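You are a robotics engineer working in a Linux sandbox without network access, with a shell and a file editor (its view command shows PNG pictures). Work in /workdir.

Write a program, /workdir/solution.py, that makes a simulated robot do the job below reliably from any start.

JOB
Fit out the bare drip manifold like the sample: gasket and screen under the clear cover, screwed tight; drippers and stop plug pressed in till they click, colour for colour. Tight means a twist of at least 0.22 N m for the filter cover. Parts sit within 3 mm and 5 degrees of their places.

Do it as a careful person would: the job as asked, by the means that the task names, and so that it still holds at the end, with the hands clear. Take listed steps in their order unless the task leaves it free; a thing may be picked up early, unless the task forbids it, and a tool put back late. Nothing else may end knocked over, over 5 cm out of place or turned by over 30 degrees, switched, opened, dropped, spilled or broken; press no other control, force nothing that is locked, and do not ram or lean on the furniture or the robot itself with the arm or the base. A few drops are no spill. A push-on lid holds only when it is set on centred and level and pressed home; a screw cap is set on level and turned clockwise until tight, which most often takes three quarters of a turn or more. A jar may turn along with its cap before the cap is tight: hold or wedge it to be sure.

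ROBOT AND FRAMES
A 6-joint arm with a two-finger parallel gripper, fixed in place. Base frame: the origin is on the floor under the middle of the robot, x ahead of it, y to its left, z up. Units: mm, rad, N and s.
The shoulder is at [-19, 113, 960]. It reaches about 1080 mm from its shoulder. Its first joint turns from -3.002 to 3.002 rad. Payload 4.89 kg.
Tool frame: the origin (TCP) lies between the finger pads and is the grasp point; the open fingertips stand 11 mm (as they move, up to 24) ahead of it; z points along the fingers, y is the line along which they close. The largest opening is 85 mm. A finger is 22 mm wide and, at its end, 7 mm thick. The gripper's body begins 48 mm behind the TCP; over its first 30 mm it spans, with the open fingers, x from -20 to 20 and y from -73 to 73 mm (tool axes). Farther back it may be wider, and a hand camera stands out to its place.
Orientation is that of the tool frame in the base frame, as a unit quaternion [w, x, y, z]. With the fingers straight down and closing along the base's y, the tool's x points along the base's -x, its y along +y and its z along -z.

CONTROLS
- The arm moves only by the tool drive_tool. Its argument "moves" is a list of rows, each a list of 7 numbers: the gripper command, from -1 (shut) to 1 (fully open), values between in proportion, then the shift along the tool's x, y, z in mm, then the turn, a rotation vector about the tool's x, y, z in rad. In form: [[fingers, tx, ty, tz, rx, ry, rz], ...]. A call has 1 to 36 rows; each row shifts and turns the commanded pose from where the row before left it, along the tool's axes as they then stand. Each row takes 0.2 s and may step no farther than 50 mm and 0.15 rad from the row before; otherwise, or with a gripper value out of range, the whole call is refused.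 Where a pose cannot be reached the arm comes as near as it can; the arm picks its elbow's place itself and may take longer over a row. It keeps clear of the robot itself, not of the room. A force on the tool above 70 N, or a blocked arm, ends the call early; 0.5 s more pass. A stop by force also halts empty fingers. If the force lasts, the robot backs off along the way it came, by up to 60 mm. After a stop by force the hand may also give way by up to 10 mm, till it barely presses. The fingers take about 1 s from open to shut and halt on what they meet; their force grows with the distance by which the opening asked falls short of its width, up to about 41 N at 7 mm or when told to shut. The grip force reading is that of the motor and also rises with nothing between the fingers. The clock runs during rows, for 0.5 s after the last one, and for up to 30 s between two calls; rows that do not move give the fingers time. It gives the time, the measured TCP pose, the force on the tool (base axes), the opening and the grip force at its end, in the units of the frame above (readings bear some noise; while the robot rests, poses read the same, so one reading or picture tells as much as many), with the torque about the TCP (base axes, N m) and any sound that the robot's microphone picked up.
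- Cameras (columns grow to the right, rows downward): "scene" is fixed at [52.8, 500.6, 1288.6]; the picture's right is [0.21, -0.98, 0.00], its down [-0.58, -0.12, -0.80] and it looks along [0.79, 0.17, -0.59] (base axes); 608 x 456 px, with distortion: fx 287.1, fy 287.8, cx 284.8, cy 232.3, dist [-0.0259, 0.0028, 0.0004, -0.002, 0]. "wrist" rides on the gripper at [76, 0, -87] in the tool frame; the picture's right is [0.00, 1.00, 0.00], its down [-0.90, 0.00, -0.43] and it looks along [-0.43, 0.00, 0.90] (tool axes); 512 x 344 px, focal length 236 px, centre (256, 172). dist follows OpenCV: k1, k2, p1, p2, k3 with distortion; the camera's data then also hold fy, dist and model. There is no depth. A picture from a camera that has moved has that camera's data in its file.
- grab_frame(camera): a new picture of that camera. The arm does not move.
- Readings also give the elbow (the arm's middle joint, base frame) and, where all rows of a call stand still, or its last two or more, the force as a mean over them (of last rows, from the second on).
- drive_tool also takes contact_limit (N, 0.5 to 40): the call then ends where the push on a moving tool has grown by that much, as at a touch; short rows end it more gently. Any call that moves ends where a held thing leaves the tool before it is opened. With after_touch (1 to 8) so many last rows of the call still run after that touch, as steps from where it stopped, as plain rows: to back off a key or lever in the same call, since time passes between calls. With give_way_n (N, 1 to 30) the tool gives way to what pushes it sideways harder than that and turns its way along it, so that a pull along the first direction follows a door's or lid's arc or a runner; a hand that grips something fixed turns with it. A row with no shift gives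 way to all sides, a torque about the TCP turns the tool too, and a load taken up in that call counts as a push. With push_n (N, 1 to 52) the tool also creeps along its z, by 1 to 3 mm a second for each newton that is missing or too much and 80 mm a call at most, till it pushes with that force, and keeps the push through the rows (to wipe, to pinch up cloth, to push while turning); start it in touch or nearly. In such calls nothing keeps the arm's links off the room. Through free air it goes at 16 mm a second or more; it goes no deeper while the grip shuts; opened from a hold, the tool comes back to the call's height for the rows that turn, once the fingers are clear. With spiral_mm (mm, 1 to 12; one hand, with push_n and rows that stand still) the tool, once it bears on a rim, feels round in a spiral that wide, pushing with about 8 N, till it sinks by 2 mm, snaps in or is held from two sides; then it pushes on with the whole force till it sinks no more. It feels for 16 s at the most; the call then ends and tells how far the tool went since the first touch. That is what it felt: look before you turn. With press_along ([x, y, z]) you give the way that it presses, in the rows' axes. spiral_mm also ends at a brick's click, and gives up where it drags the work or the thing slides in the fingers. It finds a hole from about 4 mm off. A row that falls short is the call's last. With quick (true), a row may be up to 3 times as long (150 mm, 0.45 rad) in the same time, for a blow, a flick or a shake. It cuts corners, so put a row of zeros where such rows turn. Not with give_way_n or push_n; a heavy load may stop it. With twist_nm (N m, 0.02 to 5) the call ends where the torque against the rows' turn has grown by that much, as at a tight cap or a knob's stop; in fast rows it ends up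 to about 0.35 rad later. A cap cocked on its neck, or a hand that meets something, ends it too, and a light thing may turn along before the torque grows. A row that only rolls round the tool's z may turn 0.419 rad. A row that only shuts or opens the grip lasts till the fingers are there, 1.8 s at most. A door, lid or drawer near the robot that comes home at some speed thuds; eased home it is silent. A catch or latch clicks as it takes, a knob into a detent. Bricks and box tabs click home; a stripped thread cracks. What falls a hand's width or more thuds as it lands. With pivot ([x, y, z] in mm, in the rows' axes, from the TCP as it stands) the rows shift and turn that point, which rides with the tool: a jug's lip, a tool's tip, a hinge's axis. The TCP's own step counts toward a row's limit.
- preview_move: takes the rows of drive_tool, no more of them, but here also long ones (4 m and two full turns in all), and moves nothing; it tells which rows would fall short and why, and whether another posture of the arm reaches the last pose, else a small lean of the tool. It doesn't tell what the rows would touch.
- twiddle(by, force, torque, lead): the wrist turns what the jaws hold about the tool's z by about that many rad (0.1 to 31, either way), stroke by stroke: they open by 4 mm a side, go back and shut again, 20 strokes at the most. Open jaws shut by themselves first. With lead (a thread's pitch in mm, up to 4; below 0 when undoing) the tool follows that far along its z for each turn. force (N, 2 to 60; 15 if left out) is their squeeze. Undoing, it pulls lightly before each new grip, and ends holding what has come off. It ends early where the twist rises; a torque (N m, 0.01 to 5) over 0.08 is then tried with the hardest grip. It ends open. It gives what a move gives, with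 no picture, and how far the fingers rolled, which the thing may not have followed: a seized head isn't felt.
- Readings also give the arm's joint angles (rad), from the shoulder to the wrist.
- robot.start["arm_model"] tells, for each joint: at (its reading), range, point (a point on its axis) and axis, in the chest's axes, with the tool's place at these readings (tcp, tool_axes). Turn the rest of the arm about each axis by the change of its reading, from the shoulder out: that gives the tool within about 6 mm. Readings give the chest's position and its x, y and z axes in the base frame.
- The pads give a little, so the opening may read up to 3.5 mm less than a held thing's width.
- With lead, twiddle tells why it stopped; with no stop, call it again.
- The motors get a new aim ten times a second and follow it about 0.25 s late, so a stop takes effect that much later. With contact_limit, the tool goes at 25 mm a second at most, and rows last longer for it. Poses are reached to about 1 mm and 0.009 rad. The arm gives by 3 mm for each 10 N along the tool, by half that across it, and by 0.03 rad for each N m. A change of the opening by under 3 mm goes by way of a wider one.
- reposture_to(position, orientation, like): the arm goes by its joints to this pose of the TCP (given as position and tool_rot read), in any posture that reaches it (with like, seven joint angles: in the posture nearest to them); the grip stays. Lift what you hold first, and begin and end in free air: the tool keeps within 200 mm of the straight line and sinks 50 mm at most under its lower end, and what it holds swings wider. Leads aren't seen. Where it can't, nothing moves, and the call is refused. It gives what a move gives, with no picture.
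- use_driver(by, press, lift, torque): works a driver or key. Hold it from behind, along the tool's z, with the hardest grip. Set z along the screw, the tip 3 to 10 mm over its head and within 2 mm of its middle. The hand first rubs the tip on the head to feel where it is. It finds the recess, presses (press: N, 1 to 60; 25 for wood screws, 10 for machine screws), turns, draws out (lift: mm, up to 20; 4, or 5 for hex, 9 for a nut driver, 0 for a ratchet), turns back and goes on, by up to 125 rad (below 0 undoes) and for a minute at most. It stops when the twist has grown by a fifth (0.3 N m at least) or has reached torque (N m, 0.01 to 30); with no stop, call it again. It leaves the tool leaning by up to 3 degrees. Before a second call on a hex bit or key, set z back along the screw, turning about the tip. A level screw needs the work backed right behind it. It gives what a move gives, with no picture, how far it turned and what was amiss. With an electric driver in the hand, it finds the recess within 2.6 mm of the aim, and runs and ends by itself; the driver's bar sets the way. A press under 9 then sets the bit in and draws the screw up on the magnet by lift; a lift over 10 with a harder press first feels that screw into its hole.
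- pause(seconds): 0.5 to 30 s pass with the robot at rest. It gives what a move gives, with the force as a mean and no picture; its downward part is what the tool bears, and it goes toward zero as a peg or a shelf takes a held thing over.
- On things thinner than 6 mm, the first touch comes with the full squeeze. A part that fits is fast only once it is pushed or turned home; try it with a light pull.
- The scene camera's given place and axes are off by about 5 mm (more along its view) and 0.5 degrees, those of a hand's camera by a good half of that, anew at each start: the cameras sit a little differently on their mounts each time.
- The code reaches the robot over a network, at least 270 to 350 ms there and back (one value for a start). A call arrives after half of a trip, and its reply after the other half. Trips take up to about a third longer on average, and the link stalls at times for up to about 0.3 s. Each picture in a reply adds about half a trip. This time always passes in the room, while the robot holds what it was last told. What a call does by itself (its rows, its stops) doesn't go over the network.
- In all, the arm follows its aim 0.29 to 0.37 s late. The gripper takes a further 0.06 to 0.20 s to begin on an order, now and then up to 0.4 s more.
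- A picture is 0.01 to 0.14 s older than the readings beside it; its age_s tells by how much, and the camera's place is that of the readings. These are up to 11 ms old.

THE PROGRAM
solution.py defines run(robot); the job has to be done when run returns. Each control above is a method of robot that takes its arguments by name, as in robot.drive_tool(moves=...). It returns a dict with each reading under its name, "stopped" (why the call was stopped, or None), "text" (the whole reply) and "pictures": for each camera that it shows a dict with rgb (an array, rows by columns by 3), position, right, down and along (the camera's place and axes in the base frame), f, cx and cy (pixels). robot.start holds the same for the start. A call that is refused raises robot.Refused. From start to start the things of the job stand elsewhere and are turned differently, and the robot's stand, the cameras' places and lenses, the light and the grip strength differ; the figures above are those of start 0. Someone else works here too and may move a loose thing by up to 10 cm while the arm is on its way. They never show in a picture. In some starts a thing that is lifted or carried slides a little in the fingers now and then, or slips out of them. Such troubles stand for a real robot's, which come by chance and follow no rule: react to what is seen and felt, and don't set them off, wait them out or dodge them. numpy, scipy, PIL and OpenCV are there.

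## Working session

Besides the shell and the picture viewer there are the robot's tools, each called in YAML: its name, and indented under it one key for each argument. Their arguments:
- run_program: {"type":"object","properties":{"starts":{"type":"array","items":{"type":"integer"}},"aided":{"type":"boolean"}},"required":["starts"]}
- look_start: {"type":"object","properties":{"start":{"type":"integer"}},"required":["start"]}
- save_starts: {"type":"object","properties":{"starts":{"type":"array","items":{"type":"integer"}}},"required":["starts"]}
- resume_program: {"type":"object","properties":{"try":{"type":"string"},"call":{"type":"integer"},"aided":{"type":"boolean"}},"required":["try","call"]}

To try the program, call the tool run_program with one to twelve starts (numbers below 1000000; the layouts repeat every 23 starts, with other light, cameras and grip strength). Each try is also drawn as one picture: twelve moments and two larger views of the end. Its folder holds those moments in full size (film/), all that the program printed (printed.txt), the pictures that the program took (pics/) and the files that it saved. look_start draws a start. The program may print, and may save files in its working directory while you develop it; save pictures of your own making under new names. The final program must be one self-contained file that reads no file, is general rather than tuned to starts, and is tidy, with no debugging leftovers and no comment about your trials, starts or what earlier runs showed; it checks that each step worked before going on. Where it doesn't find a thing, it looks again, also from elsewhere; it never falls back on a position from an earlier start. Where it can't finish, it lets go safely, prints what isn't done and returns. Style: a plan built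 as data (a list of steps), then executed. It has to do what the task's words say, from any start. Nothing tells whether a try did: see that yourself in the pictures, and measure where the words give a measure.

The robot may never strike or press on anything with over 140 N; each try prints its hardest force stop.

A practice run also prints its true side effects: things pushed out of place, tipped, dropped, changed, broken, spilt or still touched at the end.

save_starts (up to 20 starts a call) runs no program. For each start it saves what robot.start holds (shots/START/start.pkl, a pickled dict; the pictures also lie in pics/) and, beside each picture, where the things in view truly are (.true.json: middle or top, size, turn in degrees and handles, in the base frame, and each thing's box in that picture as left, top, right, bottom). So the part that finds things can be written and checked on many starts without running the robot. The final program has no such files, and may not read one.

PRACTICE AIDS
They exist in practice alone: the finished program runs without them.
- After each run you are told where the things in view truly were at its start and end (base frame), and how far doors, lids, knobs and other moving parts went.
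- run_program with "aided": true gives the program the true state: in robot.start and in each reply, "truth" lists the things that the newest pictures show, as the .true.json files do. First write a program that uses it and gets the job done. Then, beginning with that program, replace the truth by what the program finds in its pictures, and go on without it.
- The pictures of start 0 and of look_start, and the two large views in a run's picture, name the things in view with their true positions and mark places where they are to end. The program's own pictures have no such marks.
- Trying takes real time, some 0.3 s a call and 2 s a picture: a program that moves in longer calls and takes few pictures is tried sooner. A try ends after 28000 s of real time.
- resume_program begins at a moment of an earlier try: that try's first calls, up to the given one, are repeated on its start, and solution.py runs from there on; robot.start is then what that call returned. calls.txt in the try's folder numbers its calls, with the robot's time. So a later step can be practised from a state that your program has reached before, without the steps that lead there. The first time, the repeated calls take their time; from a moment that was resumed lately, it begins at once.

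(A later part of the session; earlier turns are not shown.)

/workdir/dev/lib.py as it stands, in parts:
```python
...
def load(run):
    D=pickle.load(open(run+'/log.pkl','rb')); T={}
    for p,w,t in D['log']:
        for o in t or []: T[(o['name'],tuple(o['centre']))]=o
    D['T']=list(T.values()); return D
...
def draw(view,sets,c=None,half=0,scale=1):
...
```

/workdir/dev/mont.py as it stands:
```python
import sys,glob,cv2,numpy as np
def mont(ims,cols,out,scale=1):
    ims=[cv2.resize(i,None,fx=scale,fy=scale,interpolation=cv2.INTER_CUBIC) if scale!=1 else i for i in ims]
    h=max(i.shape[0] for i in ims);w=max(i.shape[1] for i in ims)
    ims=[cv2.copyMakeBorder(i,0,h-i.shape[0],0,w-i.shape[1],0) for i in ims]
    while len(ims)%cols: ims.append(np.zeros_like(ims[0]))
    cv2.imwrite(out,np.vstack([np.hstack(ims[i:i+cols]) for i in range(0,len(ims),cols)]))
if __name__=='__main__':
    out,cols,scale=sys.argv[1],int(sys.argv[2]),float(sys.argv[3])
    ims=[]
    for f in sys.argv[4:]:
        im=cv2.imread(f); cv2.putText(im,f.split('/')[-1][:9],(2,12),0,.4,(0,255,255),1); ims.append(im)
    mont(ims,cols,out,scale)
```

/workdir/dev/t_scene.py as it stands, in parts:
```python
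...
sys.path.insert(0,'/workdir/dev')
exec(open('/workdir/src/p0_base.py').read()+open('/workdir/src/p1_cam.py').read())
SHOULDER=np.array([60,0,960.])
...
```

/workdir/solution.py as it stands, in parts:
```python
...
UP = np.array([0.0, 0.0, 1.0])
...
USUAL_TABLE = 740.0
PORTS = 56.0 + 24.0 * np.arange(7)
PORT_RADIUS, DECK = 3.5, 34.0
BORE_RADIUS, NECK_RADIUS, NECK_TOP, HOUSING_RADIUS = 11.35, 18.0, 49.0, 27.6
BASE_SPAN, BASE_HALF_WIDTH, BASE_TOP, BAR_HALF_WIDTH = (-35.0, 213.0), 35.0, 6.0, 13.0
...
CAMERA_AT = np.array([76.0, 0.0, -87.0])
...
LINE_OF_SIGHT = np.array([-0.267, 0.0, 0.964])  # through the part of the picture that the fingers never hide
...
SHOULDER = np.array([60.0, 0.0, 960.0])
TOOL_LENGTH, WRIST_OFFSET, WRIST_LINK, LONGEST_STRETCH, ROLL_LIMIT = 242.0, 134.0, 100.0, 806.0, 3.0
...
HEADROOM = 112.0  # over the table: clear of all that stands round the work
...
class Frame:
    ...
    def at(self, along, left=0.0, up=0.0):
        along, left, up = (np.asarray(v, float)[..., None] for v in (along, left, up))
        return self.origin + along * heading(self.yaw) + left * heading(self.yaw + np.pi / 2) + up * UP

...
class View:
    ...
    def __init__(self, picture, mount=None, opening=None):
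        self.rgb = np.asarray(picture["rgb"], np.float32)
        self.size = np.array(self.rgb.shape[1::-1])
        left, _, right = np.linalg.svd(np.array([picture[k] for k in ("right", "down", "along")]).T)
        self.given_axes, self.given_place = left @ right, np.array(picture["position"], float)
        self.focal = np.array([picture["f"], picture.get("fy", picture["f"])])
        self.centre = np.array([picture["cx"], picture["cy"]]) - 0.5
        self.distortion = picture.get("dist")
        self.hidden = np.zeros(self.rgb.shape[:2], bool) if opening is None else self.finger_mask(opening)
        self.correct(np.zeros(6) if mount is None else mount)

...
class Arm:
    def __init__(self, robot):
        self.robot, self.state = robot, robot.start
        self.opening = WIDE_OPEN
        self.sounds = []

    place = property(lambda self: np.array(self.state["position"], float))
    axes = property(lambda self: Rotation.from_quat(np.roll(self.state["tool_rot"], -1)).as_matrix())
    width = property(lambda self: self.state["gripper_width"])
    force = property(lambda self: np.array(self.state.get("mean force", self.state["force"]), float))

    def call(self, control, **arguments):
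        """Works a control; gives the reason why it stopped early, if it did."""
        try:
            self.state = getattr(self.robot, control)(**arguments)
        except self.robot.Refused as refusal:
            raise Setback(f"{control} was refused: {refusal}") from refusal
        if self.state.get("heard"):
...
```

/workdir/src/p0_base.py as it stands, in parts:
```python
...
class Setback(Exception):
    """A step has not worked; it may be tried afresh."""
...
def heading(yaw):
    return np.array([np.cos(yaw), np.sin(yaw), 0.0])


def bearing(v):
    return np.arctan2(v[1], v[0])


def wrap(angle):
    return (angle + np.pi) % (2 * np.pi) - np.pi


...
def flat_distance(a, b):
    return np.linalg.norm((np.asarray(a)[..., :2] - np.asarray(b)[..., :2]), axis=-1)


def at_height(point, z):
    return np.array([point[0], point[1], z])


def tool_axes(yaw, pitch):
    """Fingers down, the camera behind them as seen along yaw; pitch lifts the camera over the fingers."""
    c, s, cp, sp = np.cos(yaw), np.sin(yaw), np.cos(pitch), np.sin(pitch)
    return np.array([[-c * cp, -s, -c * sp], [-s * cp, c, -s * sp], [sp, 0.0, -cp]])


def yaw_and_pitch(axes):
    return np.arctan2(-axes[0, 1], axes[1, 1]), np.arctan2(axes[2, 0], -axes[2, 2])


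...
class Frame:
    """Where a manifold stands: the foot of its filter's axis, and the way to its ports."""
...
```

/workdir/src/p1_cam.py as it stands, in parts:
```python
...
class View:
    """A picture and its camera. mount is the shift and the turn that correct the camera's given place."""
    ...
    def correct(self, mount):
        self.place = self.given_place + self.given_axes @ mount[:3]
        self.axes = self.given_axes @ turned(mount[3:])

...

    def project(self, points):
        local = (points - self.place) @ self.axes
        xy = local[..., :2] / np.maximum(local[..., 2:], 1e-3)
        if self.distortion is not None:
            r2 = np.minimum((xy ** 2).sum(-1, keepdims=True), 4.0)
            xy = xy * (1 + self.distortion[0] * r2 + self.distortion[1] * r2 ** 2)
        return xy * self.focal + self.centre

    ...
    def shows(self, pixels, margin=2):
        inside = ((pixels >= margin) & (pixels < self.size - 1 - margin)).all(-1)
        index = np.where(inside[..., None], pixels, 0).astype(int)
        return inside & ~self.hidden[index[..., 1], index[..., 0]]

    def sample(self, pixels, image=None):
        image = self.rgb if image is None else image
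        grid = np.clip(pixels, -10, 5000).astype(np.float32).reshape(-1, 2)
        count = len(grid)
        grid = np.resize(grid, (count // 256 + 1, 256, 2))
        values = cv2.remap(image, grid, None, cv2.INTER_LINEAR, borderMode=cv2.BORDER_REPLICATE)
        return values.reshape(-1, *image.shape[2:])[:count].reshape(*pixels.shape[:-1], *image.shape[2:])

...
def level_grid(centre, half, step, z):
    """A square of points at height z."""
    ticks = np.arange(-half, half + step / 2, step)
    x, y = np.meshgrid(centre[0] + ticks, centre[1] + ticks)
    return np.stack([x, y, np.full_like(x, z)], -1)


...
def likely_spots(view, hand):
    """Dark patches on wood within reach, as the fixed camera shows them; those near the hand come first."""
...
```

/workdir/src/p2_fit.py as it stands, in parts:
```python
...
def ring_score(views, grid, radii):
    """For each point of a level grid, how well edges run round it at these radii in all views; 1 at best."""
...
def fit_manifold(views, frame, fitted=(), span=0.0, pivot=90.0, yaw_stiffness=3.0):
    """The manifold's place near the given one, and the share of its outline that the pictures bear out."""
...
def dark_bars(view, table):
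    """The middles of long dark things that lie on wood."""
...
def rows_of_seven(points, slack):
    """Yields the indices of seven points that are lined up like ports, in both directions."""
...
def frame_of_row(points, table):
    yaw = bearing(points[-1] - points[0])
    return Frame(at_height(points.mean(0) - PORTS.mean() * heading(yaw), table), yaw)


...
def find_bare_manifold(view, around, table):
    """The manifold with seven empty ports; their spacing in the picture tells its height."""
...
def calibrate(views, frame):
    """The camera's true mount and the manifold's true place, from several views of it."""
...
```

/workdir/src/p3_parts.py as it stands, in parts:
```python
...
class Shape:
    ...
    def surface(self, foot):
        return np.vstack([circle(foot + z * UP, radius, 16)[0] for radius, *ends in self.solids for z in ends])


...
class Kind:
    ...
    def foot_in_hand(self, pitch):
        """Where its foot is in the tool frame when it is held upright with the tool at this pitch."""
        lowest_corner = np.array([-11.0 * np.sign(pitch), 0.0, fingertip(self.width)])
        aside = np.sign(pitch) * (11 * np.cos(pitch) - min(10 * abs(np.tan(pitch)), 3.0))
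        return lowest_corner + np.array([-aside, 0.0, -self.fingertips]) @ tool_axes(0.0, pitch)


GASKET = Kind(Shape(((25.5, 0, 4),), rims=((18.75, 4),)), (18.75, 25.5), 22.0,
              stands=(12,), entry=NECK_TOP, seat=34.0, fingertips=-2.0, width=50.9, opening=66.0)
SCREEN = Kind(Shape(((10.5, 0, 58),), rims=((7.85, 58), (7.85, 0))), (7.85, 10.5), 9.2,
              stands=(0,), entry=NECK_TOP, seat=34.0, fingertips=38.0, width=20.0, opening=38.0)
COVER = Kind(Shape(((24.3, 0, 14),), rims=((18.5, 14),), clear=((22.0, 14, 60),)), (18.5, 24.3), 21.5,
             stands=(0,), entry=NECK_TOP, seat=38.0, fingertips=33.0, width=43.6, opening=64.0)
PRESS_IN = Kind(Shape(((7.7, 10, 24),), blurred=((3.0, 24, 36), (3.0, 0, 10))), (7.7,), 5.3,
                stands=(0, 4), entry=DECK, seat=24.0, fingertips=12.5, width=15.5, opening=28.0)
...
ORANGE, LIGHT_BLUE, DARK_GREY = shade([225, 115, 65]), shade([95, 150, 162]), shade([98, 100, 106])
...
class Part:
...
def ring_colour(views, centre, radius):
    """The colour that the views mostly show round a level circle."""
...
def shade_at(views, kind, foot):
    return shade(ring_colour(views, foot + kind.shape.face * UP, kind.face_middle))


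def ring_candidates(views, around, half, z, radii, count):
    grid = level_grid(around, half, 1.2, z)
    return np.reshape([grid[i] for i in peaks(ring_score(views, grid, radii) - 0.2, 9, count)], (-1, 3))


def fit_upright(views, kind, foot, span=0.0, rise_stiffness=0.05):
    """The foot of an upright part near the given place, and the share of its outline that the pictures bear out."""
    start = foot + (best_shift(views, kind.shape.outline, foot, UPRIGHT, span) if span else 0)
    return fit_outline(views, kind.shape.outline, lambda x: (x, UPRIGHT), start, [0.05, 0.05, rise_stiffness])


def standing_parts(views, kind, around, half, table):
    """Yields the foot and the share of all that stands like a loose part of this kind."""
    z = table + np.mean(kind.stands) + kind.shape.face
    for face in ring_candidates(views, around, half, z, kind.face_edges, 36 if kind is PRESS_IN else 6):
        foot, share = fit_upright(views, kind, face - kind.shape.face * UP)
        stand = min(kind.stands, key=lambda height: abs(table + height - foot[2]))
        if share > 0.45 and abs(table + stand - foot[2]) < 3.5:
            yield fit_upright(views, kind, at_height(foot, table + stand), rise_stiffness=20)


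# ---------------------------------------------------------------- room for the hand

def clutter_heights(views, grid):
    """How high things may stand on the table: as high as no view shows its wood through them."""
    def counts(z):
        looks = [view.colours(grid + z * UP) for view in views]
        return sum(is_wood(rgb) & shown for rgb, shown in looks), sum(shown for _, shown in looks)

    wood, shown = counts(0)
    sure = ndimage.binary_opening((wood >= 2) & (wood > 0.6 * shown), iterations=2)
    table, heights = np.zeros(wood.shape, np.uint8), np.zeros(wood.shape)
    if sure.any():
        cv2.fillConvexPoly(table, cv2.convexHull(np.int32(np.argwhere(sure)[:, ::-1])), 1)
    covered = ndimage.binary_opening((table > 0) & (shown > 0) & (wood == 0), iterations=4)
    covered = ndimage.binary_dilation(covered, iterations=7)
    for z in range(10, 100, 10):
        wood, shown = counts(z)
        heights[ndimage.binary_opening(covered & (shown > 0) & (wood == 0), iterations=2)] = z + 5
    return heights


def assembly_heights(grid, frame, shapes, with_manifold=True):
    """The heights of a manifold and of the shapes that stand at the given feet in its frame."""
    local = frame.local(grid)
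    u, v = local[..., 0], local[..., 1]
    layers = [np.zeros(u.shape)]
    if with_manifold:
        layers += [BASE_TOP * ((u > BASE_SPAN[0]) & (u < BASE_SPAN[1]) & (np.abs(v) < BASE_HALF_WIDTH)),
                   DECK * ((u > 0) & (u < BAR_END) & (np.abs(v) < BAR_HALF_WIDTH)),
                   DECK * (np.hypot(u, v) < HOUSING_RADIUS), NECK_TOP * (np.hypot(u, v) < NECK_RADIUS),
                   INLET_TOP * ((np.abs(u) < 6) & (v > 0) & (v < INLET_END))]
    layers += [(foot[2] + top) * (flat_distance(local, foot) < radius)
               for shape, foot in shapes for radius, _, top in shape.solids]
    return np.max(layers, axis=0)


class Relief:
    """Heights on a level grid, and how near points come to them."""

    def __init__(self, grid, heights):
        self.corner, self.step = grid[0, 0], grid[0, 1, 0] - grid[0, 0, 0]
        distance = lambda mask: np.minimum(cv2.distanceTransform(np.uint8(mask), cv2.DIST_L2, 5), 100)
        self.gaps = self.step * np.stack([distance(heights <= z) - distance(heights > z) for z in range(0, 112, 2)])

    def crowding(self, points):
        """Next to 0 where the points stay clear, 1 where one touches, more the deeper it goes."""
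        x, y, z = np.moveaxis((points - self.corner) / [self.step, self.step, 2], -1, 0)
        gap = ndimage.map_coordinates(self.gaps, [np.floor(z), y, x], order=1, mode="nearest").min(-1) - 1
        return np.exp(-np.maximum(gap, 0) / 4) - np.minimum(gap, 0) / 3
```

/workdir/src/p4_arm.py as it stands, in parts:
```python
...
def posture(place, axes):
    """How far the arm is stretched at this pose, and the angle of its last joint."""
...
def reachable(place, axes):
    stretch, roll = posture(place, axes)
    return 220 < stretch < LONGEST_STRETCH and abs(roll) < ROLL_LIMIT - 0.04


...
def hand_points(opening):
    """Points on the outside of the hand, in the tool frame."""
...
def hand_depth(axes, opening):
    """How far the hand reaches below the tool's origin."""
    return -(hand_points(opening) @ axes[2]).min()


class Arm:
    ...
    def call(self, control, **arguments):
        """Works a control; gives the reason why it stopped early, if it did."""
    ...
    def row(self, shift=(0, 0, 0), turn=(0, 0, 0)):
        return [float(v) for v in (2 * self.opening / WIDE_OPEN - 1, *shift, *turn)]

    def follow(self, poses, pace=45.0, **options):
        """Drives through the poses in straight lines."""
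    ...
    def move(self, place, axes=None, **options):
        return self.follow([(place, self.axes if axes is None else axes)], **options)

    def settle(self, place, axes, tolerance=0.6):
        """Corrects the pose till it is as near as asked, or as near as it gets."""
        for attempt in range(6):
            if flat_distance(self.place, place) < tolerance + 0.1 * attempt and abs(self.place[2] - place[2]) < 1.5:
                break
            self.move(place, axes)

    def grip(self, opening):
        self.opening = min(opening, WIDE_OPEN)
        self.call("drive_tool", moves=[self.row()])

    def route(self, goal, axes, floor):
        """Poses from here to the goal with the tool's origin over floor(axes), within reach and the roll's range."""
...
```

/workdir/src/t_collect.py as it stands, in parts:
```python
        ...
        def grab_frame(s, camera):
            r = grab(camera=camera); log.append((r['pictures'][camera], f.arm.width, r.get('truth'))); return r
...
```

View /workdir/v/a.png

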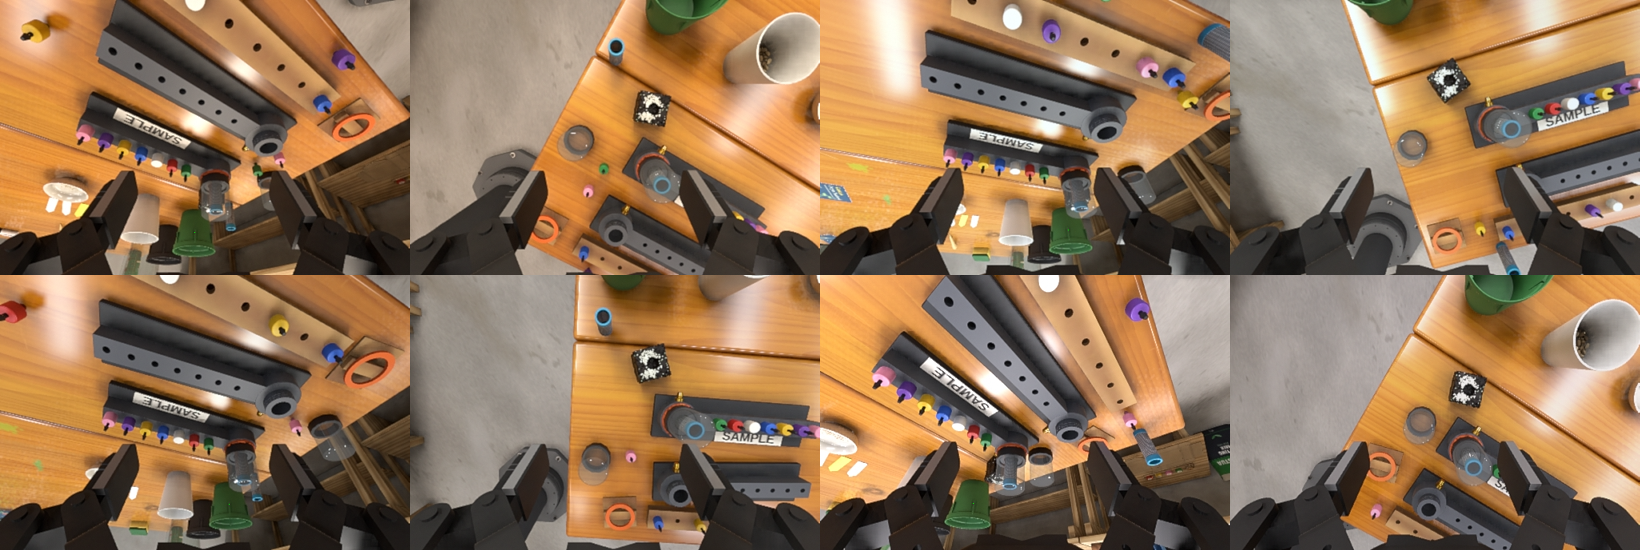

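```bash
cd /workdir; python - <<'E'
s=open('src/p3_parts.py').read()
s=s.replace("covered = ndimage.binary_dilation(covered, iterations=7)","covered = ndimage.distance_transform_edt(~covered) < 9")
open('src/p3_parts.py','w').write(s)
s=open('src/p1_cam.py').read()
s=s.replace('''    def project(self, points):''','''    def hide(self, points):
        """Leaves out the part of the picture that a solid with these corners fills."""
        mask = np.zeros(self.rgb.shape[:2], np.uint8)
        cv2.fillConvexPoly(mask, cv2.convexHull(np.int32(np.clip(self.project(points), -2000, 2000))), 1)
        self.hidden |= ndimage.binary_dilation(mask, iterations=4)

    def project(self, points):''')
open('src/p1_cam.py','w').write(s)
E
cat > src/p5_job.py <<'E'


# ---------------------------------------------------------------- the job

@dataclass
class Hold:
    """A part in the hand: the tool's pitch at which it is upright, and its foot in the tool frame."""
    part: Part
    pitch: float
    foot: np.ndarray


class Fitter:
    def __init__(self, robot):
        self.robot, self.arm = robot, Arm(robot)
        self.mount, self.table = np.zeros(6), USUAL_TABLE
        self.bare = self.sample = self.hold = None
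        self.views, self.parts = [], []

    # -------- getting about

    def floor(self, axes):
        depth = hand_depth(axes, self.arm.width)
        return self.table + HEADROOM + (max(depth, -axes[2] @ self.hold.foot) if self.hold else depth)

    def check(self, stopped):
        if self.hold and self.arm.width < self.hold.part.kind.width - 5:
            raise Setback(f"the {self.hold.part.name} has left the hand")
        if stopped:
            raise Setback(f"the arm was {stopped}")

    def travel(self, place, axes):
        self.check(self.arm.follow(self.arm.route(place, axes, self.floor)))

    def lower(self, place, axes):
        self.check(self.arm.move(place, axes, pace=5.0, contact_limit=8))

    def rise(self):
        arm = self.arm
        self.check(arm.move(at_height(arm.place, max(arm.place[2], self.floor(arm.axes))), pace=15.0))

    # -------- looking

    def picture(self):
        self.check(self.arm.call("drive_tool", moves=[self.arm.row()]))
        return View(self.robot.grab_frame(camera="wrist")["pictures"]["wrist"], self.mount, self.arm.width)

    def look(self, target, distance, yaw=None, slant=0.0):
        """A picture of the target from about that far off, that yaw and that slant from straight above."""
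        now = posture(self.arm.place, self.arm.axes)[1]
        level = -np.arcsin(LINE_OF_SIGHT[0])
        options = []
        for pitch in level + np.radians(np.arange(-48, 31, 6)):
            lowest = self.floor(tool_axes(0, pitch))
            for turn in np.radians(np.arange(0, 360, 15)) + (yaw if yaw is not None else yaw_and_pitch(self.arm.axes)[0]):
                axes = tool_axes(turn, pitch)
                ray, under = axes @ LINE_OF_SIGHT, target - axes @ CAMERA_AT
                place = under - ray * max(distance, (under[2] - lowest) / ray[2])
                if reachable(place, axes):
                    wish = 0.1 * abs(posture(place, axes)[1] - now) if yaw is None else 0.5 * abs(wrap(turn - yaw))
                    options.append((abs(level - slant - pitch) + wish, place, axes))
        if not options:
            raise Setback("no pose of the arm shows that place")
        self.travel(*min(options, key=lambda option: option[0])[1:])
        return self.picture()

    def find_manifold(self):
        hand, tried = self.arm.place, []
        spots = likely_spots(View(self.robot.start["pictures"]["scene"]), hand)
        spots += [at_height(SHOULDER + 700 * heading(bearing(hand) + turn), self.table)
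                  for turn in (0, 0.7, -0.7, 1.4, -1.4)]
        for spot in spots:
            nearer = SHOULDER + (spot - SHOULDER) * min(1, 800 / flat_distance(spot, SHOULDER))
            for bar in dark_bars(self.look(at_height(nearer, self.table), 500, bearing(spot)), self.table):
                if flat_distance(bar, SHOULDER) < 1000 and sum(flat_distance(bar, old) < 60 for old in tried) < 2:
                    tried.append(bar)
                    view = self.look(bar, 290, bearing(bar) + 0.8 * (-1) ** len(tried))
                    self.bare = find_bare_manifold(view, bar, self.table)
                    if self.bare:
                        return
        raise Setback("the bare manifold is nowhere to be seen")

    def calibrate_camera(self):
        middle = self.bare.at(100, 0, DECK)
        self.table = self.bare.origin[2]
        self.views = [self.look(middle, 215, bearing(middle) + turn, slant) for turn, slant in
                      ((2.5, 0.0), (1.3, 0.6), (0.1, 0.1), (-1.2, 0.6), (-1.8, -0.4), (-2.7, 0.0))]
        self.mount, self.bare = calibrate(self.views, self.bare)
        self.table = self.bare.origin[2]
        for view in self.views:
            view.correct(self.mount)

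    def survey(self):
        for along, left in ((-110, -70), (90, -90), (290, -60), (270, 140), (90, 170), (-70, 270), (-110, 130)):
            self.views.append(self.look(self.bare.at(along, left, 20), 290))
        self.grid = level_grid(self.bare.at(90), 480, 2.5, self.table)
        self.clutter = clutter_heights(self.views, self.grid)

    def read_sample(self):
        """Finds the sample and lists the parts that it shows, in the order in which they go on."""
        faces = ring_candidates(self.views, self.bare.at(100), 330, self.table + PRESS_IN.seat + PRESS_IN.shape.face,
                                PRESS_IN.face_edges, 30)
        frames = [frame_of_row(faces[index], self.table) for index in rows_of_seven(faces, 0.03)]
        frames = [frame for frame in frames if flat_distance(frame.at(128), self.bare.at(128)) > 30]
        if not frames:
            raise Setback("the sample is nowhere to be seen")
        filter_parts = [Part("gasket", GASKET, 0.0, ORANGE), Part("screen", SCREEN, 0.0, LIGHT_BLUE),
                        Part("cover", COVER, 0.0, DARK_GREY)]
        ports = [Part(f"dripper of port {k + 1}", PRESS_IN, along, None) for k, along in enumerate(PORTS)]
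        self.sample, share = fit_manifold(self.views, max(frames, key=partial(right_way_round, self.views)),
                                          [(part.kind.shape, part.seat) for part in filter_parts + ports])
        if share < 0.3:
            raise Setback("the sample does not show clearly")
        for part in ports:
            part.shade = shade_at(self.views, PRESS_IN, self.sample.at(*part.seat))
        plug = max(ports, key=lambda part: ring_colour(self.views, self.sample.at(part.along, 0, 52), 0.5).min())
        plug.name = "stop plug"
        self.parts = filter_parts + [part for part in ports[::-1] if part is not plug] + [plug]

    def on_a_manifold(self, foot):
        places = [frame.local(foot) for frame in (self.bare, self.sample)]
        return any(BASE_SPAN[0] < u < BASE_SPAN[1] and abs(v) < BASE_HALF_WIDTH for u, v, _ in places)

    def mismatch(self, part, views, foot):
        """How unlike the part the colour is at this place: under 1 where it will do."""
        seen = shade_at(views, part.kind, foot)
        own = np.linalg.norm(seen - part.shade)
        nearest = min(np.linalg.norm(seen - other.shade) for other in self.parts if other.kind is part.kind)
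        return own / 0.3 + (own > nearest + 0.03)

    def identify(self, parts, views, around, half):
        """Gives those of the parts a foot that the views show standing loose."""
        for kind in {part.kind for part in parts}:
            found = [(foot, share) for foot, share in standing_parts(views, kind, around, half, self.table)
                     if not self.on_a_manifold(foot)]
            for part in (part for part in parts if part.kind is kind):
                taken = [other.foot for other in self.parts if other.foot is not None]
                options = [(self.mismatch(part, views, foot), share, foot) for foot, share in found
                           if all(flat_distance(foot, other) > 12 for other in taken)]
                options = [option for option in options if option[0] < 1]
                if options:
                    part.foot = min(options, key=lambda option: 0.5 * option[0] - option[1])[2]

    def missing(self):
        return [part for part in self.parts if not part.fitted and part.foot is None]

    def find_parts(self):
        self.identify(self.missing(), self.views, self.bare.at(90), 400)
        for along, left in ((-150, 60), (-20, -120), (200, -120), (340, 0), (300, 200), (90, 60), (-100, 260)):
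            if self.missing():
                spot = self.bare.at(along, left, 20)
                views = [self.look(spot, 260, bearing(spot) + turn, 0.25) for turn in (-1.8, 0.0, 1.8)]
                self.identify(self.missing(), views, spot, 200)
        if self.missing():
            raise Setback("not found: " + ", ".join(part.name for part in self.missing()))

    def fitted_shapes(self):
        return [(part.kind.shape, part.seat) for part in self.parts if part.fitted]

    # -------- choosing a hold

    def reliefs(self, around, without):
        """What is known to stand round a place, and what may stand there besides; one part is left out."""
        grid = level_grid(around, 170, 1.5, self.table)
        level = Frame(self.table * UP, 0.0)
        loose = lambda parts: assembly_heights(grid, level, [(part.kind.shape, level.local(part.foot))
                                                             for part in parts if part.foot is not None], False)
        known = np.max([assembly_heights(grid, self.bare, self.fitted_shapes()),
                        assembly_heights(grid, self.sample, [(part.kind.shape, part.seat) for part in self.parts]),
                        loose(part for part in self.parts if part is not without)], axis=0)
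        cells = (grid - self.grid[0, 0]) / 2.5
        clutter = ndimage.map_coordinates(self.clutter, [cells[..., 1], cells[..., 0]], order=0)
        return Relief(grid, known), Relief(grid, clutter)

    def best_axes(self, part, foot, pitch, reliefs):
        """The tool's axes for holding the part with its foot at this place, and how awkward that is."""
        kind = part.kind
        in_hand = kind.foot_in_hand(pitch)
        yaws = self.bare.yaw + np.radians(np.arange(0, 360, 6))
        axes = np.array([tool_axes(yaw, pitch) for yaw in yaws])
        places = foot - axes @ in_hand
        hand = np.vstack([hand_points(kind.opening), hand_points(kind.width)])
        face = in_hand + kind.shape.face * axes[0, 2]
        sight = face + np.linspace(0.1, 0.6, 12)[:, None] * (CAMERA_AT - face)
        cost = np.zeros(len(yaws))
        for points, weights in ((hand, (3.0, 1.0)), (sight, (0.2, 0.1))):
            points = places[:, None] + points @ axes.transpose(0, 2, 1)
            cost += sum(weight * relief.crowding(points) for weight, relief in zip(weights, reliefs))
        cost += (1.0 if kind is GASKET else 0.05) * np.sin(yaws - self.bare.yaw) ** 2
        lift = self.table + HEADROOM - min(foot[2], foot[2] + kind.fingertips)
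        for i, (place, tool) in enumerate(zip(places, axes)):
            stretch, roll = np.abs([posture(place + z * UP, tool) for z in (0, lift)]).max(0)
            cost[i] += max(stretch - LONGEST_STRETCH + 15, 0) ** 2 / 900 + 0.02 * roll + 100 * (roll > ROLL_LIMIT - 0.1)
        return axes[cost.argmin()], cost.min()

    def choose_hold(self, part):
        """The tool's axes for picking the part up, such that it can be fitted at the same pitch."""
        sites = [(foot, self.reliefs(foot, part)) for foot in (part.foot, self.seat_for_planning(part))]
        options = []
        for pitch in np.radians(np.arange(-30, 36, 5)):
            (axes, at_pick), (_, at_seat) = (self.best_axes(part, foot, pitch, reliefs) for foot, reliefs in sites)
            options.append((at_pick + at_seat + (4.0 if part.kind is GASKET else 1.5) * abs(pitch) - 0.3 * pitch, axes))
        return min(options, key=lambda option: option[0])[1]

    def seat_for_planning(self, part):
        return self.bare.at(part.along, 0, part.kind.seat + (6 if part.kind is GASKET else 0))

    # -------- picking up

    def pick(self, part):
        arm, kind = self.arm, part.kind
        axes = self.choose_hold(part)
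        pitch = yaw_and_pitch(axes)[1]
        grasp = lambda over: part.foot - axes @ kind.foot_in_hand(pitch) + over * UP
        just_clear = max(top for _, _, top in kind.shape.solids) - kind.fingertips + 3
        arm.opening = kind.opening
        self.travel(grasp(0), axes)
        self.lower(grasp(just_clear + 20), axes)
        view = self.picture()
        foot, share = fit_upright([view], kind, part.foot, span=5, rise_stiffness=20)
        if share < 0.4 or self.mismatch(part, [view], foot) > 1.3:
            part.foot = None
            raise Setback(f"the {part.name} is not where it was")
        part.foot = foot
        arm.settle(grasp(just_clear), axes)
        arm.move(grasp(0), axes, pace=2.5, contact_limit=5)
        if arm.place[2] > grasp(4)[2]:
            raise Setback(f"the fingers met something beside the {part.name}")
        arm.grip(0)
        if abs(arm.width - kind.width) > 3:
            part.foot = None
            raise Setback(f"the fingers did not close on the {part.name}")
        self.hold = Hold(part, yaw_and_pitch(arm.axes)[1], (part.foot - arm.place) @ arm.axes * [1, 0, 1])
        part.foot = None
        arm.move(arm.place + 16 * UP, axes, pace=4.0)
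        self.rise()

    # -------- fitting

    def held_foot(self):
        return self.arm.place + self.arm.axes @ self.hold.foot

    def held_height(self):
        return self.held_foot()[2] - self.table

    def take_aim(self, span):
        """Measures anew where the manifold stands and where the part sits in the hand."""
        part, view = self.hold.part, self.picture()
        fingers, view.hidden = view.hidden, np.zeros_like(view.hidden)
        foot, share = fit_upright([view], part.kind, self.held_foot(), span=3, rise_stiffness=20)
        if share > 0.4:
            self.hold.foot = (foot - self.arm.place) @ self.arm.axes
        view.hidden = fingers
        view.hide(part.kind.shape.surface(self.held_foot()))
        frame, share = fit_manifold([view], self.bare, self.fitted_shapes(), span, part.along, yaw_stiffness=60)
        if share < 0.4:
            raise Setback("the manifold is not where it was")
        self.bare = frame

    def press_down(self, axes, force, rows, **options):
        return self.arm.call("drive_tool", moves=[self.arm.row()] * rows, push_n=force,
                             press_along=[float(v) for v in -axes[2]], **options)

    def insert(self, part):
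        arm, kind = self.arm, part.kind
        seat = self.seat_for_planning(part)
        axes, _ = self.best_axes(part, seat, self.hold.pitch, self.reliefs(seat, part))
        over_seat = lambda height: self.bare.at(part.along, 0, height) - axes @ self.hold.foot
        self.travel(over_seat(kind.entry), axes)
        self.take_aim(span=8)
        self.check(arm.move(at_height(over_seat(0), arm.place[2]), axes))
        self.lower(over_seat(kind.entry + 10), axes)
        self.take_aim(span=0)
        arm.settle(over_seat(kind.entry + 2.5), axes, tolerance=0.4)
        arm.sounds.clear()
        arm.move(over_seat(kind.seat - 1), axes, pace=1.5, contact_limit=4)
        if self.held_height() > kind.entry - 3:
            self.press_down(axes, 8, 3, spiral_mm=3)
        self.check(None)
        if self.held_height() > kind.entry - 3:
            raise Setback(f"the {part.name} does not go in")
        if kind is PRESS_IN:
            self.click_home(part, axes)
        arm.grip(kind.opening)
        self.hold, part.fitted = None, True

    def click_home(self, part, axes):
        arm = self.arm
        for force in (7, 11, 16):
            if not arm.sounds:
                self.press_down(axes, force, 5)
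        if not any("snap" in sound or "click" in sound for sound in arm.sounds):
            raise Setback(f"the {part.name} does not click")

    def fit(self, part):
        if not self.hold:
            if part.foot is None:
                self.find_parts()
            self.pick(part)
        self.insert(part)
        self.rise()

    def screw_tight(self, cover):
        arm = self.arm
        place = self.bare.at(0, 0, 44) - tool_axes(0, 0) @ COVER.foot_in_hand(0.0)
        axes = min((tool_axes(yaw, 0.0) for yaw in np.radians(np.arange(0, 360, 10))),
                   key=lambda tool: abs(posture(place, tool)[1]))
        arm.opening = COVER.opening
        self.travel(place, axes)
        self.lower(place + 32 * UP, axes)
        arm.settle(place + 30 * UP, axes)
        self.lower(place, axes)
        for _ in range(5):
            stopped = arm.call("twiddle", by=25, force=25, torque=0.3, lead=2)
            if stopped and "torque" in stopped and abs(arm.state["fingers rolled"]) < 0.6:
                break
        else:
            raise Setback("the cover does not come tight")
        arm.grip(COVER.opening + 4)
        self.rise()

    def recover(self):
        """Takes the hand up and away, with the part if it still holds one."""
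        arm = self.arm
        if self.hold and arm.width < self.hold.part.kind.width - 5:
            self.hold = None
        if not self.hold and arm.opening < arm.width + 3:
            arm.grip(arm.width + 12)
        self.rise()


@dataclass
class Step:
    title: str
    action: object
    arguments: tuple = ()


SURVEY = [
    Step("find the bare manifold", Fitter.find_manifold),
    Step("calibrate the hand's camera on it", Fitter.calibrate_camera),
    Step("look over the table", Fitter.survey),
    Step("read the sample", Fitter.read_sample),
    Step("find the parts", Fitter.find_parts),
]


def assembly(parts):
    plan = []
    for part in parts:
        plan.append(Step(f"fit the {part.name}", Fitter.fit, (part,)))
        if part.kind is COVER:
            plan.append(Step("screw the cover tight", Fitter.screw_tight, (part,)))
    return plan


def execute(fitter, plan):
    """Works through the plan; gives the steps that are not done."""
    for index, step in enumerate(plan):
        for _ in range(3):
            try:
                step.action(fitter, *step.arguments)
                print(f"done: {step.title}")
                break
            except Setback as setback:
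                print(f"setback: {step.title}: {setback}")
                fitter.recover()
        else:
            return plan[index:]
    return []


def run(robot):
    fitter = Fitter(robot)
    left = execute(fitter, SURVEY) or execute(fitter, assembly(fitter.parts))
    print("not done: " + "; ".join(step.title for step in left) if left else "the manifold is fitted out")
E
python - <<'E'
s=open('/workdir/src/p5_job.py').read()
s=s.replace('''        self.grid = level_grid(self.bare.at(90), 480, 2.5, self.table)
        self.clutter = clutter_heights(self.views, self.grid)
''','')
s=s.replace('''    def fitted_shapes(self):''','''    def map_clutter(self):
        self.grid = level_grid(self.bare.at(90), 480, 2.5, self.table)
        known = self.known_heights(self.grid, None) > 0
        self.clutter = clutter_heights(self.views, self.grid) * (ndimage.distance_transform_edt(~known) > 6)

    def fitted_shapes(self):''')
old=s[s.index('    def reliefs('):s.index('    def best_axes(')]
new='''    def known_heights(self, grid, without):
        loose = [(part.kind.shape, self.bare.local(part.foot)) for part in self.parts
                 if part.foot is not None and part is not without]
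        return np.maximum(assembly_heights(grid, self.bare, self.fitted_shapes() + loose),
                          assembly_heights(grid, self.sample, [(part.kind.shape, part.seat) for part in self.parts]))

    def reliefs(self, around, without):
        """What is known to stand round a place, and what may stand there besides; one part is left out."""
        grid = level_grid(around, 170, 1.5, self.table)
        cells = (grid - self.grid[0, 0]) / 2.5
        clutter = ndimage.map_coordinates(self.clutter, [cells[..., 1], cells[..., 0]], order=0)
        return Relief(grid, self.known_heights(grid, without)), Relief(grid, clutter)

'''
s=s.replace(old,new)
s=s.replace('''    Step("find the parts", Fitter.find_parts),
''','''    Step("find the parts", Fitter.find_parts),
    Step("map what stands in the way", Fitter.map_clutter),
''')
open('/workdir/src/p5_job.py','w').write(s)
s=open('/workdir/src/p3_parts.py').read()
old=s[s.index('def assembly_heights('):s.index('class Relief')]
new='''def assembly_heights(grid, frame, shapes):
    """The heights of a manifold and of the shapes that stand at the given feet in its frame."""
    local = frame.local(grid)
    u, v = local[..., 0], local[..., 1]
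    layers = [BASE_TOP * ((u > BASE_SPAN[0]) & (u < BASE_SPAN[1]) & (np.abs(v) < BASE_HALF_WIDTH)),
              DECK * ((u > 0) & (u < BAR_END) & (np.abs(v) < BAR_HALF_WIDTH)),
              DECK * (np.hypot(u, v) < HOUSING_RADIUS), NECK_TOP * (np.hypot(u, v) < NECK_RADIUS),
              INLET_TOP * ((np.abs(u) < 6) & (v > 0) & (v < INLET_END))]
    for shape, foot in shapes:
        spread = flat_distance(local, foot)
        layers += [(foot[2] + top) * (spread < radius) for radius, _, top in shape.solids]
    return np.max(layers, axis=0)


'''
s=s.replace(old,new)
open('/workdir/src/p3_parts.py','w').write(s)
E
cd dev; cat > t12.py <<'E'
from lib import *
import types
np.set_printoptions(suppress=True,linewidth=200,precision=2)
cal=pickle.load(open('cal.pkl','rb')); sight=pickle.load(open('sight.pkl','rb'))
KK={PRESS_IN:'p',GASKET:'g',SCREEN:'s',COVER:'c'}; names={PRESS_IN:('dripper','stop plug'),GASKET:('gasket',),SCREEN:('filter screen',),COVER:('filter cover',)}
for r,(m,o,y) in list(cal.items())[int(sys.argv[1])::2]:
    D=load(r); f=Fitter(types.SimpleNamespace(start={})); f.views=[View(p,m,w) for p,w,t in D['log']][-12:]; f.bare=Frame(o,y); f.table=o[2]
    standing_parts=lambda v,kind,*a:[(p,s) for p,s,c in sight[r][KK[kind]]]
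    f.read_sample(); f.identify(f.missing(),f.views,f.bare.at(90),400); f.map_clutter(); t0=time.time()
    line=[]; errs=[]; mm=[]; fake=[]
    for p in f.parts:
        if p.foot is None: line.append('MISSING '+p.name); continue
        t=min([t for t in D['T'] if t['name'] in names[p.kind]],key=lambda t:flat_distance(t['centre'],p.foot))
        errs.append(flat_distance(t['centre'],p.foot)); mm.append(f.mismatch(p,f.views,p.foot))
        if abs(t['foot_top_z'][0]-p.foot[2])>1 or (t['name']=='stop plug')!=(p.name=='stop plug'): line.append('WRONG '+p.name)
        fake+=[round(s,2) for q,s,c in sight[r][KK[p.kind]] if flat_distance(q,p.foot)>5 and not f.on_a_manifold(q) and f.mismatch(p,f.views,q)<1]
    for p in f.parts:
        ax=f.choose_hold(p); pitch=yaw_and_pitch(ax)[1]; c=[f.best_axes(p,ft,pitch,f.reliefs(ft,p)) for ft in (p.foot,f.seat_for_planning(p))]
        line.append('%d:%.1f/%.1f@%d'%(round(np.degrees(pitch)),c[0][1],c[1][1],round(np.degrees(wrap(yaw_and_pitch(c[1][0])[0]-y))))); p.foot=None; p.fitted=True
    print(r[-2:],'err %.1f mis %.2f'%(max(errs),max(mm)),fake,' '.join(line),flush=True)
E
(OMP_NUM_THREADS=1 python t12.py 0 > o0.txt 2>&1 & OMP_NUM_THREADS=1 python t12.py 1 > o1.txt 2>&1; wait); sort o0.txt o1.txt
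```

```text
    ax=f.choose_hold(p); pitch=yaw_and_pitch(ax)[1]; c=[f.best_axes(p,ft,pitch,f.reliefs(ft,p)) for ft in (p.foot,f.seat_for_planning(p))]
    ax=f.choose_hold(p); pitch=yaw_and_pitch(ax)[1]; c=[f.best_axes(p,ft,pitch,f.reliefs(ft,p)) for ft in (p.foot,f.seat_for_planning(p))]
  File "/workdir/dev/t12.py", line 18, in <module>
  File "/workdir/dev/t12.py", line 18, in <module>
  File "<string>", line 184, in level_grid
  File "<string>", line 184, in level_grid
  File "<string>", line 916, in reliefs
  File "<string>", line 916, in reliefs
  File "<string>", line 944, in choose_hold
  File "<string>", line 944, in choose_hold
23 err 2.8 mis 0.65 [np.float64(0.8), np.float64(0.54), np.float64(0.8), np.float64(0.49)] 0:0.2/0.6@0 0:0.0/0.0@-12 0:0.0/0.7@-6 0:0.1/0.0@-12 0:0.1/0.6@0 0:0.0/0.6@0 0:0.1/0.6@0 20:0.1/0.0@-6 15:0.0/0.8@-6 0:0.0/0.6@0
24 err 2.4 mis 0.46 [np.float64(0.53), np.float64(0.57), np.float64(0.5), np.float64(0.5), np.float64(0.5), np.float64(0.57), np.float64(0.49), np.float64(0.71), np.float64(0.54)] 0:0.2/0.5@0 0:0.1/0.0@12 0:0.1/0.7@12 -5:0.0/0.0@12 0:0.0/0.5@0 0:0.1/0.5@0 0:0.1/0.5@0 25:0.1/0.0@-24 0:0.0/0.6@-180 0:0.0/0.5@0
25 err 2.0 mis 0.54 [np.float64(0.54), np.float64(0.43)] 0:0.1/0.5@0 0:0.1/0.0@12 0:0.1/0.7@12 -5:0.0/0.1@24 0:0.0/0.7@0 35:0.1/0.4@-180 5:0.3/0.6@0 30:0.1/0.0@-30 0:0.0/0.6@-180 0:0.0/0.6@0
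26 err 2.3 mis 0.38 [np.float64(0.48), np.float64(0.45), np.float64(0.47), np.float64(0.62), np.float64(0.43), np.float64(0.63), np.float64(0.48)] 0:0.0/0.6@12 5:0.2/0.0@18 0:0.3/0.7@12 15:0.2/0.1@168 -5:0.0/0.8@0 35:0.1/0.5@174 0:0.0/0.5@0 20:0.1/0.1@-36 0:0.0/1.3@180 0:0.0/0.5@0
27 err 2.0 mis 0.85 [np.float64(0.53), np.float64(0.51)] 0:0.2/0.8@24 0:0.0/0.0@30 -10:0.1/0.6@48 0:0.0/0.0@12 0:0.0/0.6@0 0:0.0/0.6@0 0:0.0/0.6@0 0:0.0/0.0@6 0:0.0/0.6@-180 0:0.0/0.6@0
28 err 3.7 mis 0.78 [np.float64(0.59), np.float64(0.6), np.float64(0.58), np.float64(0.5), np.float64(0.58), np.float64(0.58), np.float64(0.6), np.float64(0.6)] 0:0.3/0.5@6 0:0.0/0.0@12 0:0.0/0.7@18 10:0.1/0.1@-168 5:0.0/0.7@180 0:0.1/0.6@0 0:0.0/0.6@0 10:0.1/0.0@6 0:0.0/0.6@180 20:0.2/0.9@180
30 err 2.4 mis 0.81 [np.float64(0.7), np.float64(0.46), np.float64(0.46), np.float64(0.62), np.float64(0.7), np.float64(0.43)] 0:0.1/0.5@0 0:0.0/0.0@12 0:0.0/0.7@30 0:0.1/0.0@12 0:0.0/0.6@0 0:0.0/0.6@0 0:0.0/0.6@0 0:0.0/0.0@12 0:0.0/0.6@-180 0:0.0/0.6@0
32 err 3.0 mis 0.52 [np.float64(0.54), np.float64(0.52), np.float64(0.45), np.float64(0.53), np.float64(0.48)] 0:0.2/0.6@0 0:0.0/0.0@12 -10:0.1/0.6@6 0:0.0/0.0@144 0:0.1/1.5@0 5:0.0/1.4@0 10:0.0/1.4@0 0:0.0/0.3@42 5:0.0/1.0@-174 0:0.0/1.7@0
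34 err 2.4 mis 0.65 [np.float64(0.52), np.float64(0.63), np.float64(0.57), np.float64(0.53)] 0:0.0/0.5@0 0:0.0/0.0@12 -10:0.3/0.6@0 -10:0.3/0.0@24 5:0.0/0.8@180 0:0.0/0.6@0 0:0.0/0.5@0 5:0.1/0.0@6 0:0.0/0.6@180 0:0.0/0.6@0
36 err 2.8 mis 0.72 [np.float64(0.41), np.float64(0.47), np.float64(0.41), np.float64(0.52)] 0:0.6/0.5@0 0:0.0/0.0@-12 0:0.0/0.7@-30 0:0.0/0.0@-12 0:0.0/0.6@0 0:0.0/0.6@0 0:0.0/0.6@0 0:0.0/0.0@-12 0:0.0/0.7@-180 0:0.0/0.6@0
38 err 1.8 mis 0.56 [np.float64(0.46), np.float64(0.48), np.float64(0.57), np.float64(0.53), np.float64(0.54)] 0:0.0/0.5@0 0:0.0/0.0@12 0:0.0/0.7@18 15:0.1/0.1@180 10:0.1/0.9@180 -5:0.0/0.7@0 0:0.0/0.6@0 -5:0.0/0.0@12 0:0.0/0.6@180 35:0.1/0.7@180
Traceback (most recent call last):
Traceback (most recent call last):
TypeError: 'NoneType' object is not subscriptable
TypeError: 'NoneType' object is not subscriptable
```

```bash
cd /workdir/dev; cat > t13.py <<'E'
from lib import *
import types
np.set_printoptions(suppress=True,linewidth=200,precision=2)
cal=pickle.load(open('cal.pkl','rb')); sight=pickle.load(open('sight.pkl','rb'))
KK={PRESS_IN:'p',GASKET:'g',SCREEN:'s',COVER:'c'}; names={PRESS_IN:('dripper','stop plug'),GASKET:('gasket',),SCREEN:('filter screen',),COVER:('filter cover',)}
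ims=[]; T={}; Fk={}
for r,(m,o,y) in list(cal.items()):
    D=load(r); f=Fitter(types.SimpleNamespace(start={})); f.views=V=[View(p,m,w) for p,w,t in D['log']][-12:]; f.bare=Frame(o,y); f.table=o[2]
    f.read_sample()
    for kind,k in KK.items():
        tr=[t for t in D['T'] if t['name'] in names[kind]]
        for t in tr:
            if not any(flat_distance(t['centre'],q)<5 for q,s,c in sight[r][k]):
                print(r[-2:],'no candidate',t['name'],f.bare.local(np.array(t['centre'])))
                c=np.array(t['centre']); vs=sorted([v for v in V if v.shows(v.project(c),5)],key=lambda v:np.linalg.norm(v.place-c))
                ims+=[draw(v,[c[None]],c,32,3) for v in vs[:3]]
        for q,s,c in sight[r][k]:
            if f.on_a_manifold(q): continue
            p=min([p for p in f.parts if p.kind is kind],key=lambda p:f.mismatch(p,V,q)); mm=f.mismatch(p,V,q)
            true=any(flat_distance(t['centre'],q)<5 for t in tr)
            g=level_grid(q,40,1.2,q[2]+kind.shape.face); sc=ring_score(V,g,kind.face_edges); sc=sc[31:37,31:37].max()
            n=sum(v.shows(v.project(q+kind.shape.face*UP)) for v in V)
            if true: T.setdefault(k,[]).append((s,mm,sc,n))
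            elif mm<1:
                near=min(D['T'],key=lambda t:flat_distance(t['centre'],q))
                Fk.setdefault(k,[]).append((s,mm,sc,n))
                if s>.58: print(r[-2:],'fake',p.name,'%.2f %.2f %.2f'%(s,mm,sc),n,near['name'],round(flat_distance(near['centre'],q)))
for k in T: print(k,'true',np.min(T[k],0),np.percentile(T[k],5,axis=0),np.max(T[k],0),'fake',len(Fk.get(k,[])),np.max(Fk.get(k,[[0]]),0),np.min(Fk.get(k,[[0]]),0))
if ims: mont(ims,6,'../v/a.png')
E
python t13.py
```

```text
23 fake stop plug 0.80 0.89 0.25 1 seed dish 240
24 fake stop plug 0.71 0.71 0.21 2 mouldy soil block 23
26 fake stop plug 0.62 0.75 0.41 2 mouldy soil block 12
26 fake stop plug 0.63 0.59 0.21 2 mouldy soil block 23
28 fake stop plug 0.58 0.67 0.26 2 mouldy soil block 19
28 fake dripper of port 7 0.60 0.72 0.26 3 mouldy soil block 25
28 fake stop plug 0.60 0.92 0.22 1 filter screen 5
28 fake screen 0.59 0.89 0.29 3 mouldy soil block 10
30 fake dripper of port 5 0.70 0.97 0.24 1 seed packet 166
30 fake stop plug 0.62 0.84 0.19 4 mouldy soil block 11
30 fake stop plug 0.70 0.98 0.22 6 filter screen 6
31 fake stop plug 0.59 0.56 0.28 2 mouldy soil block 23
34 fake stop plug 0.63 0.57 0.21 2 mouldy soil block 23
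37 fake stop plug 0.65 0.49 0.22 1 mouldy soil block 12
37 fake stop plug 0.59 0.95 0.28 2 mouldy soil block 28
40 fake dripper of port 7 0.59 0.99 0.22 3 mouldy soil block 9
41 fake stop plug 0.66 0.88 0.27 6 filter screen 5
42 fake stop plug 0.68 0.76 0.40 2 mouldy soil block 12
42 fake stop plug 0.58 0.82 0.23 2 mouldy soil block 28
43 fake stop plug 0.74 0.60 0.26 2 mouldy soil block 24
43 fake dripper of port 5 0.59 0.82 0.25 2 plastic plant pot 76
44 fake dripper of port 5 0.60 0.47 0.25 1 seed dish 58
p true [0.68 0.02 0.43 2.  ] [0.77 0.03 0.47 4.  ] [ 0.99  0.54  0.95 11.  ] fake 88 [0.8  0.99 0.47 7.  ] [0.35 0.12 0.13 1.  ]
g true [0.6  0.04 0.72 2.  ] [0.77 0.06 0.72 3.  ] [0.97 0.28 0.83 8.  ] fake 0 [0] [0]
s true [0.59 0.09 0.48 1.  ] [0.63 0.16 0.53 1.1 ] [0.99 0.5  0.91 7.  ] fake 2 [0.59 0.89 0.3  3.  ] [0.54 0.82 0.29 3.  ]
c true [0.62 0.26 0.55 1.  ] [0.73 0.35 0.65 2.  ] [0.92 1.13 0.76 7.  ] fake 3 [0.54 0.91 0.27 2.  ] [0.53 0.73 0.24 2.  ]
```

```bash
cd /workdir; python - <<'E'
s=open('src/p3_parts.py').read()
old=s[s.index('def standing_parts('):s.index('# ---------------------------------------------------------------- room')]
new='''def roundness(views, kind, foot):
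    """How well edges run round the face of an upright part at this place; 1 at best."""
    score = ring_score(views, level_grid(foot, 36, 1.2, foot[2] + kind.shape.face), kind.face_edges)
    return score[29:32, 29:32].max()


def standing_parts(views, kind, around, half, table):
    """Yields the foot of all that stands like a loose part of this kind, and how sure that is."""
    z = table + np.mean(kind.stands) + kind.shape.face
    for face in ring_candidates(views, around, half, z, kind.face_edges, 36 if kind is PRESS_IN else 6):
        foot, share = fit_upright(views, kind, face - kind.shape.face * UP)
        stand = min(kind.stands, key=lambda height: abs(table + height - foot[2]))
        if share > 0.45 and abs(table + stand - foot[2]) < 3.5:
            foot, share = fit_upright(views, kind, at_height(foot, table + stand), rise_stiffness=20)
            sureness = (share + roundness(views, kind, foot)) / 2
            if sureness > 0.55:
                yield foot, sureness


'''
s=s.replace(old,new)
open('src/p3_parts.py','w').write(s)
s=open('src/p5_job.py').read()
s=s.replace("return own / 0.3 + (own > nearest + 0.03)","return own / (0.25 if part.kind is PRESS_IN else 0.42) + (own > nearest + 0.03)")
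open('src/p5_job.py','w').write(s)
E
cat > src/t_log.py <<'E'


_run = run


def run(robot):
    import pickle, traceback, time
    np.set_printoptions(suppress=True, linewidth=200, precision=2)
    log, G = [], globals()

    class R:
        def __getattr__(s, k):
            v = getattr(robot, k)
            if k in ('start', 'Refused'): return v
            def f(**a):
                r = v(**a)
                log.append(('call', k, a, r))
                st = r.get('stopped')
                if k != 'grab_frame' and (st or r.get('heard') or k == 'twiddle' or 'push_n' in a or 'out of reach' in r['text']):
                    print('    #%d' % sum(e[0] == 'call' for e in log), k, {x: y for x, y in a.items() if x not in ('moves', 'press_along')}, r['position'], r.get('mean force', r['force']), r['gripper_width'], r.get('heard', ''), r.get('fingers rolled', ''), (st or '')[:75], 'REACH ' + r['text'][r['text'].index('out of reach'):][:200] if 'out of reach' in r['text'] else '')
                return r
            return f
    state = {}
    def wrap_method(name):
        inner = getattr(Fitter, name)
        def outer(self, *a, **k):
            state['f'] = self
            log.append(('enter', name, [getattr(x, 'name', x) for x in a], k)); state.setdefault('in', []).append(name)
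            try: return inner(self, *a, **k)
            finally:
                state['in'].pop()
                log.append(('leave', name, dict(mount=self.mount, bare=self.bare and (self.bare.origin, self.bare.yaw), sample=self.sample and (self.sample.origin, self.sample.yaw), hold=self.hold and (self.hold.part.name, self.hold.pitch, self.hold.foot.copy()), parts=[(p.name, p.foot, p.fitted, p.shade) for p in self.parts])))
        setattr(Fitter, name, outer)
    for name in [n for n in vars(Fitter) if n in ('find_manifold', 'calibrate_camera', 'survey', 'read_sample', 'find_parts', 'pick', 'insert', 'take_aim', 'screw_tight', 'click_home', 'recover', 'confirm', 'inspect', 'refind_manifold', 'measure_hold', 'put_down', 'stand_up')]: wrap_method(name)
    fu, fm = fit_upright, fit_manifold
    def fit_upright2(views, kind, foot, *a, **k):
        x, s = fu(views, kind, foot, *a, **k)
        if state['in'] and state['in'][-1] in ('pick', 'take_aim', 'confirm', 'measure_hold'):
            print('    %s part d(tool)' % state['in'][-1], (x - foot) @ state['f'].arm.axes, 'share %.2f' % s, 'w', state['f'].arm.width, 'pitch %.0f' % np.degrees(yaw_and_pitch(state['f'].arm.axes)[1]))
        return x, s
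    def fit_manifold2(views, frame, *a, **k):
        x, s = fm(views, frame, *a, **k)
        if state['in'] and state['in'][-1] in ('take_aim', 'screw_tight', 'confirm', 'refind_manifold', 'inspect'):
            al = state['f'].hold.part.along if state['f'].hold else 0
            print('    %s manifold d(tool)' % state['in'][-1], (x.at(al) - frame.at(al)) @ state['f'].arm.axes, 'dyaw %.2f share %.2f' % (np.degrees(x.yaw - frame.yaw), s))
        return x, s
    G['fit_upright'], G['fit_manifold'] = fit_upright2, fit_manifold2
    try: _run(R())
    except Exception: traceback.print_exc(); print(traceback.format_exc())
    print('t', state['f'].arm.state['t'], 'pics', sum(e[1] == 'grab_frame' for e in log), 'cpu', round(time.process_time()))
    pickle.dump(log, open('log.pkl', 'wb'))
E
cat > build.sh <<'E'
#!/bin/bash
cd /workdir; if [ "$1" = final ]; then cat src/p?_*.py > solution.py; else cat src/p?_*.py src/t_log.py > solution.py; fi; python -m py_compile solution.py && python -m pyflakes solution.py 2>/dev/null; wc -l solution.py
E
chmod +x build.sh; ./build.sh
```

```text
1183 solution.py
```

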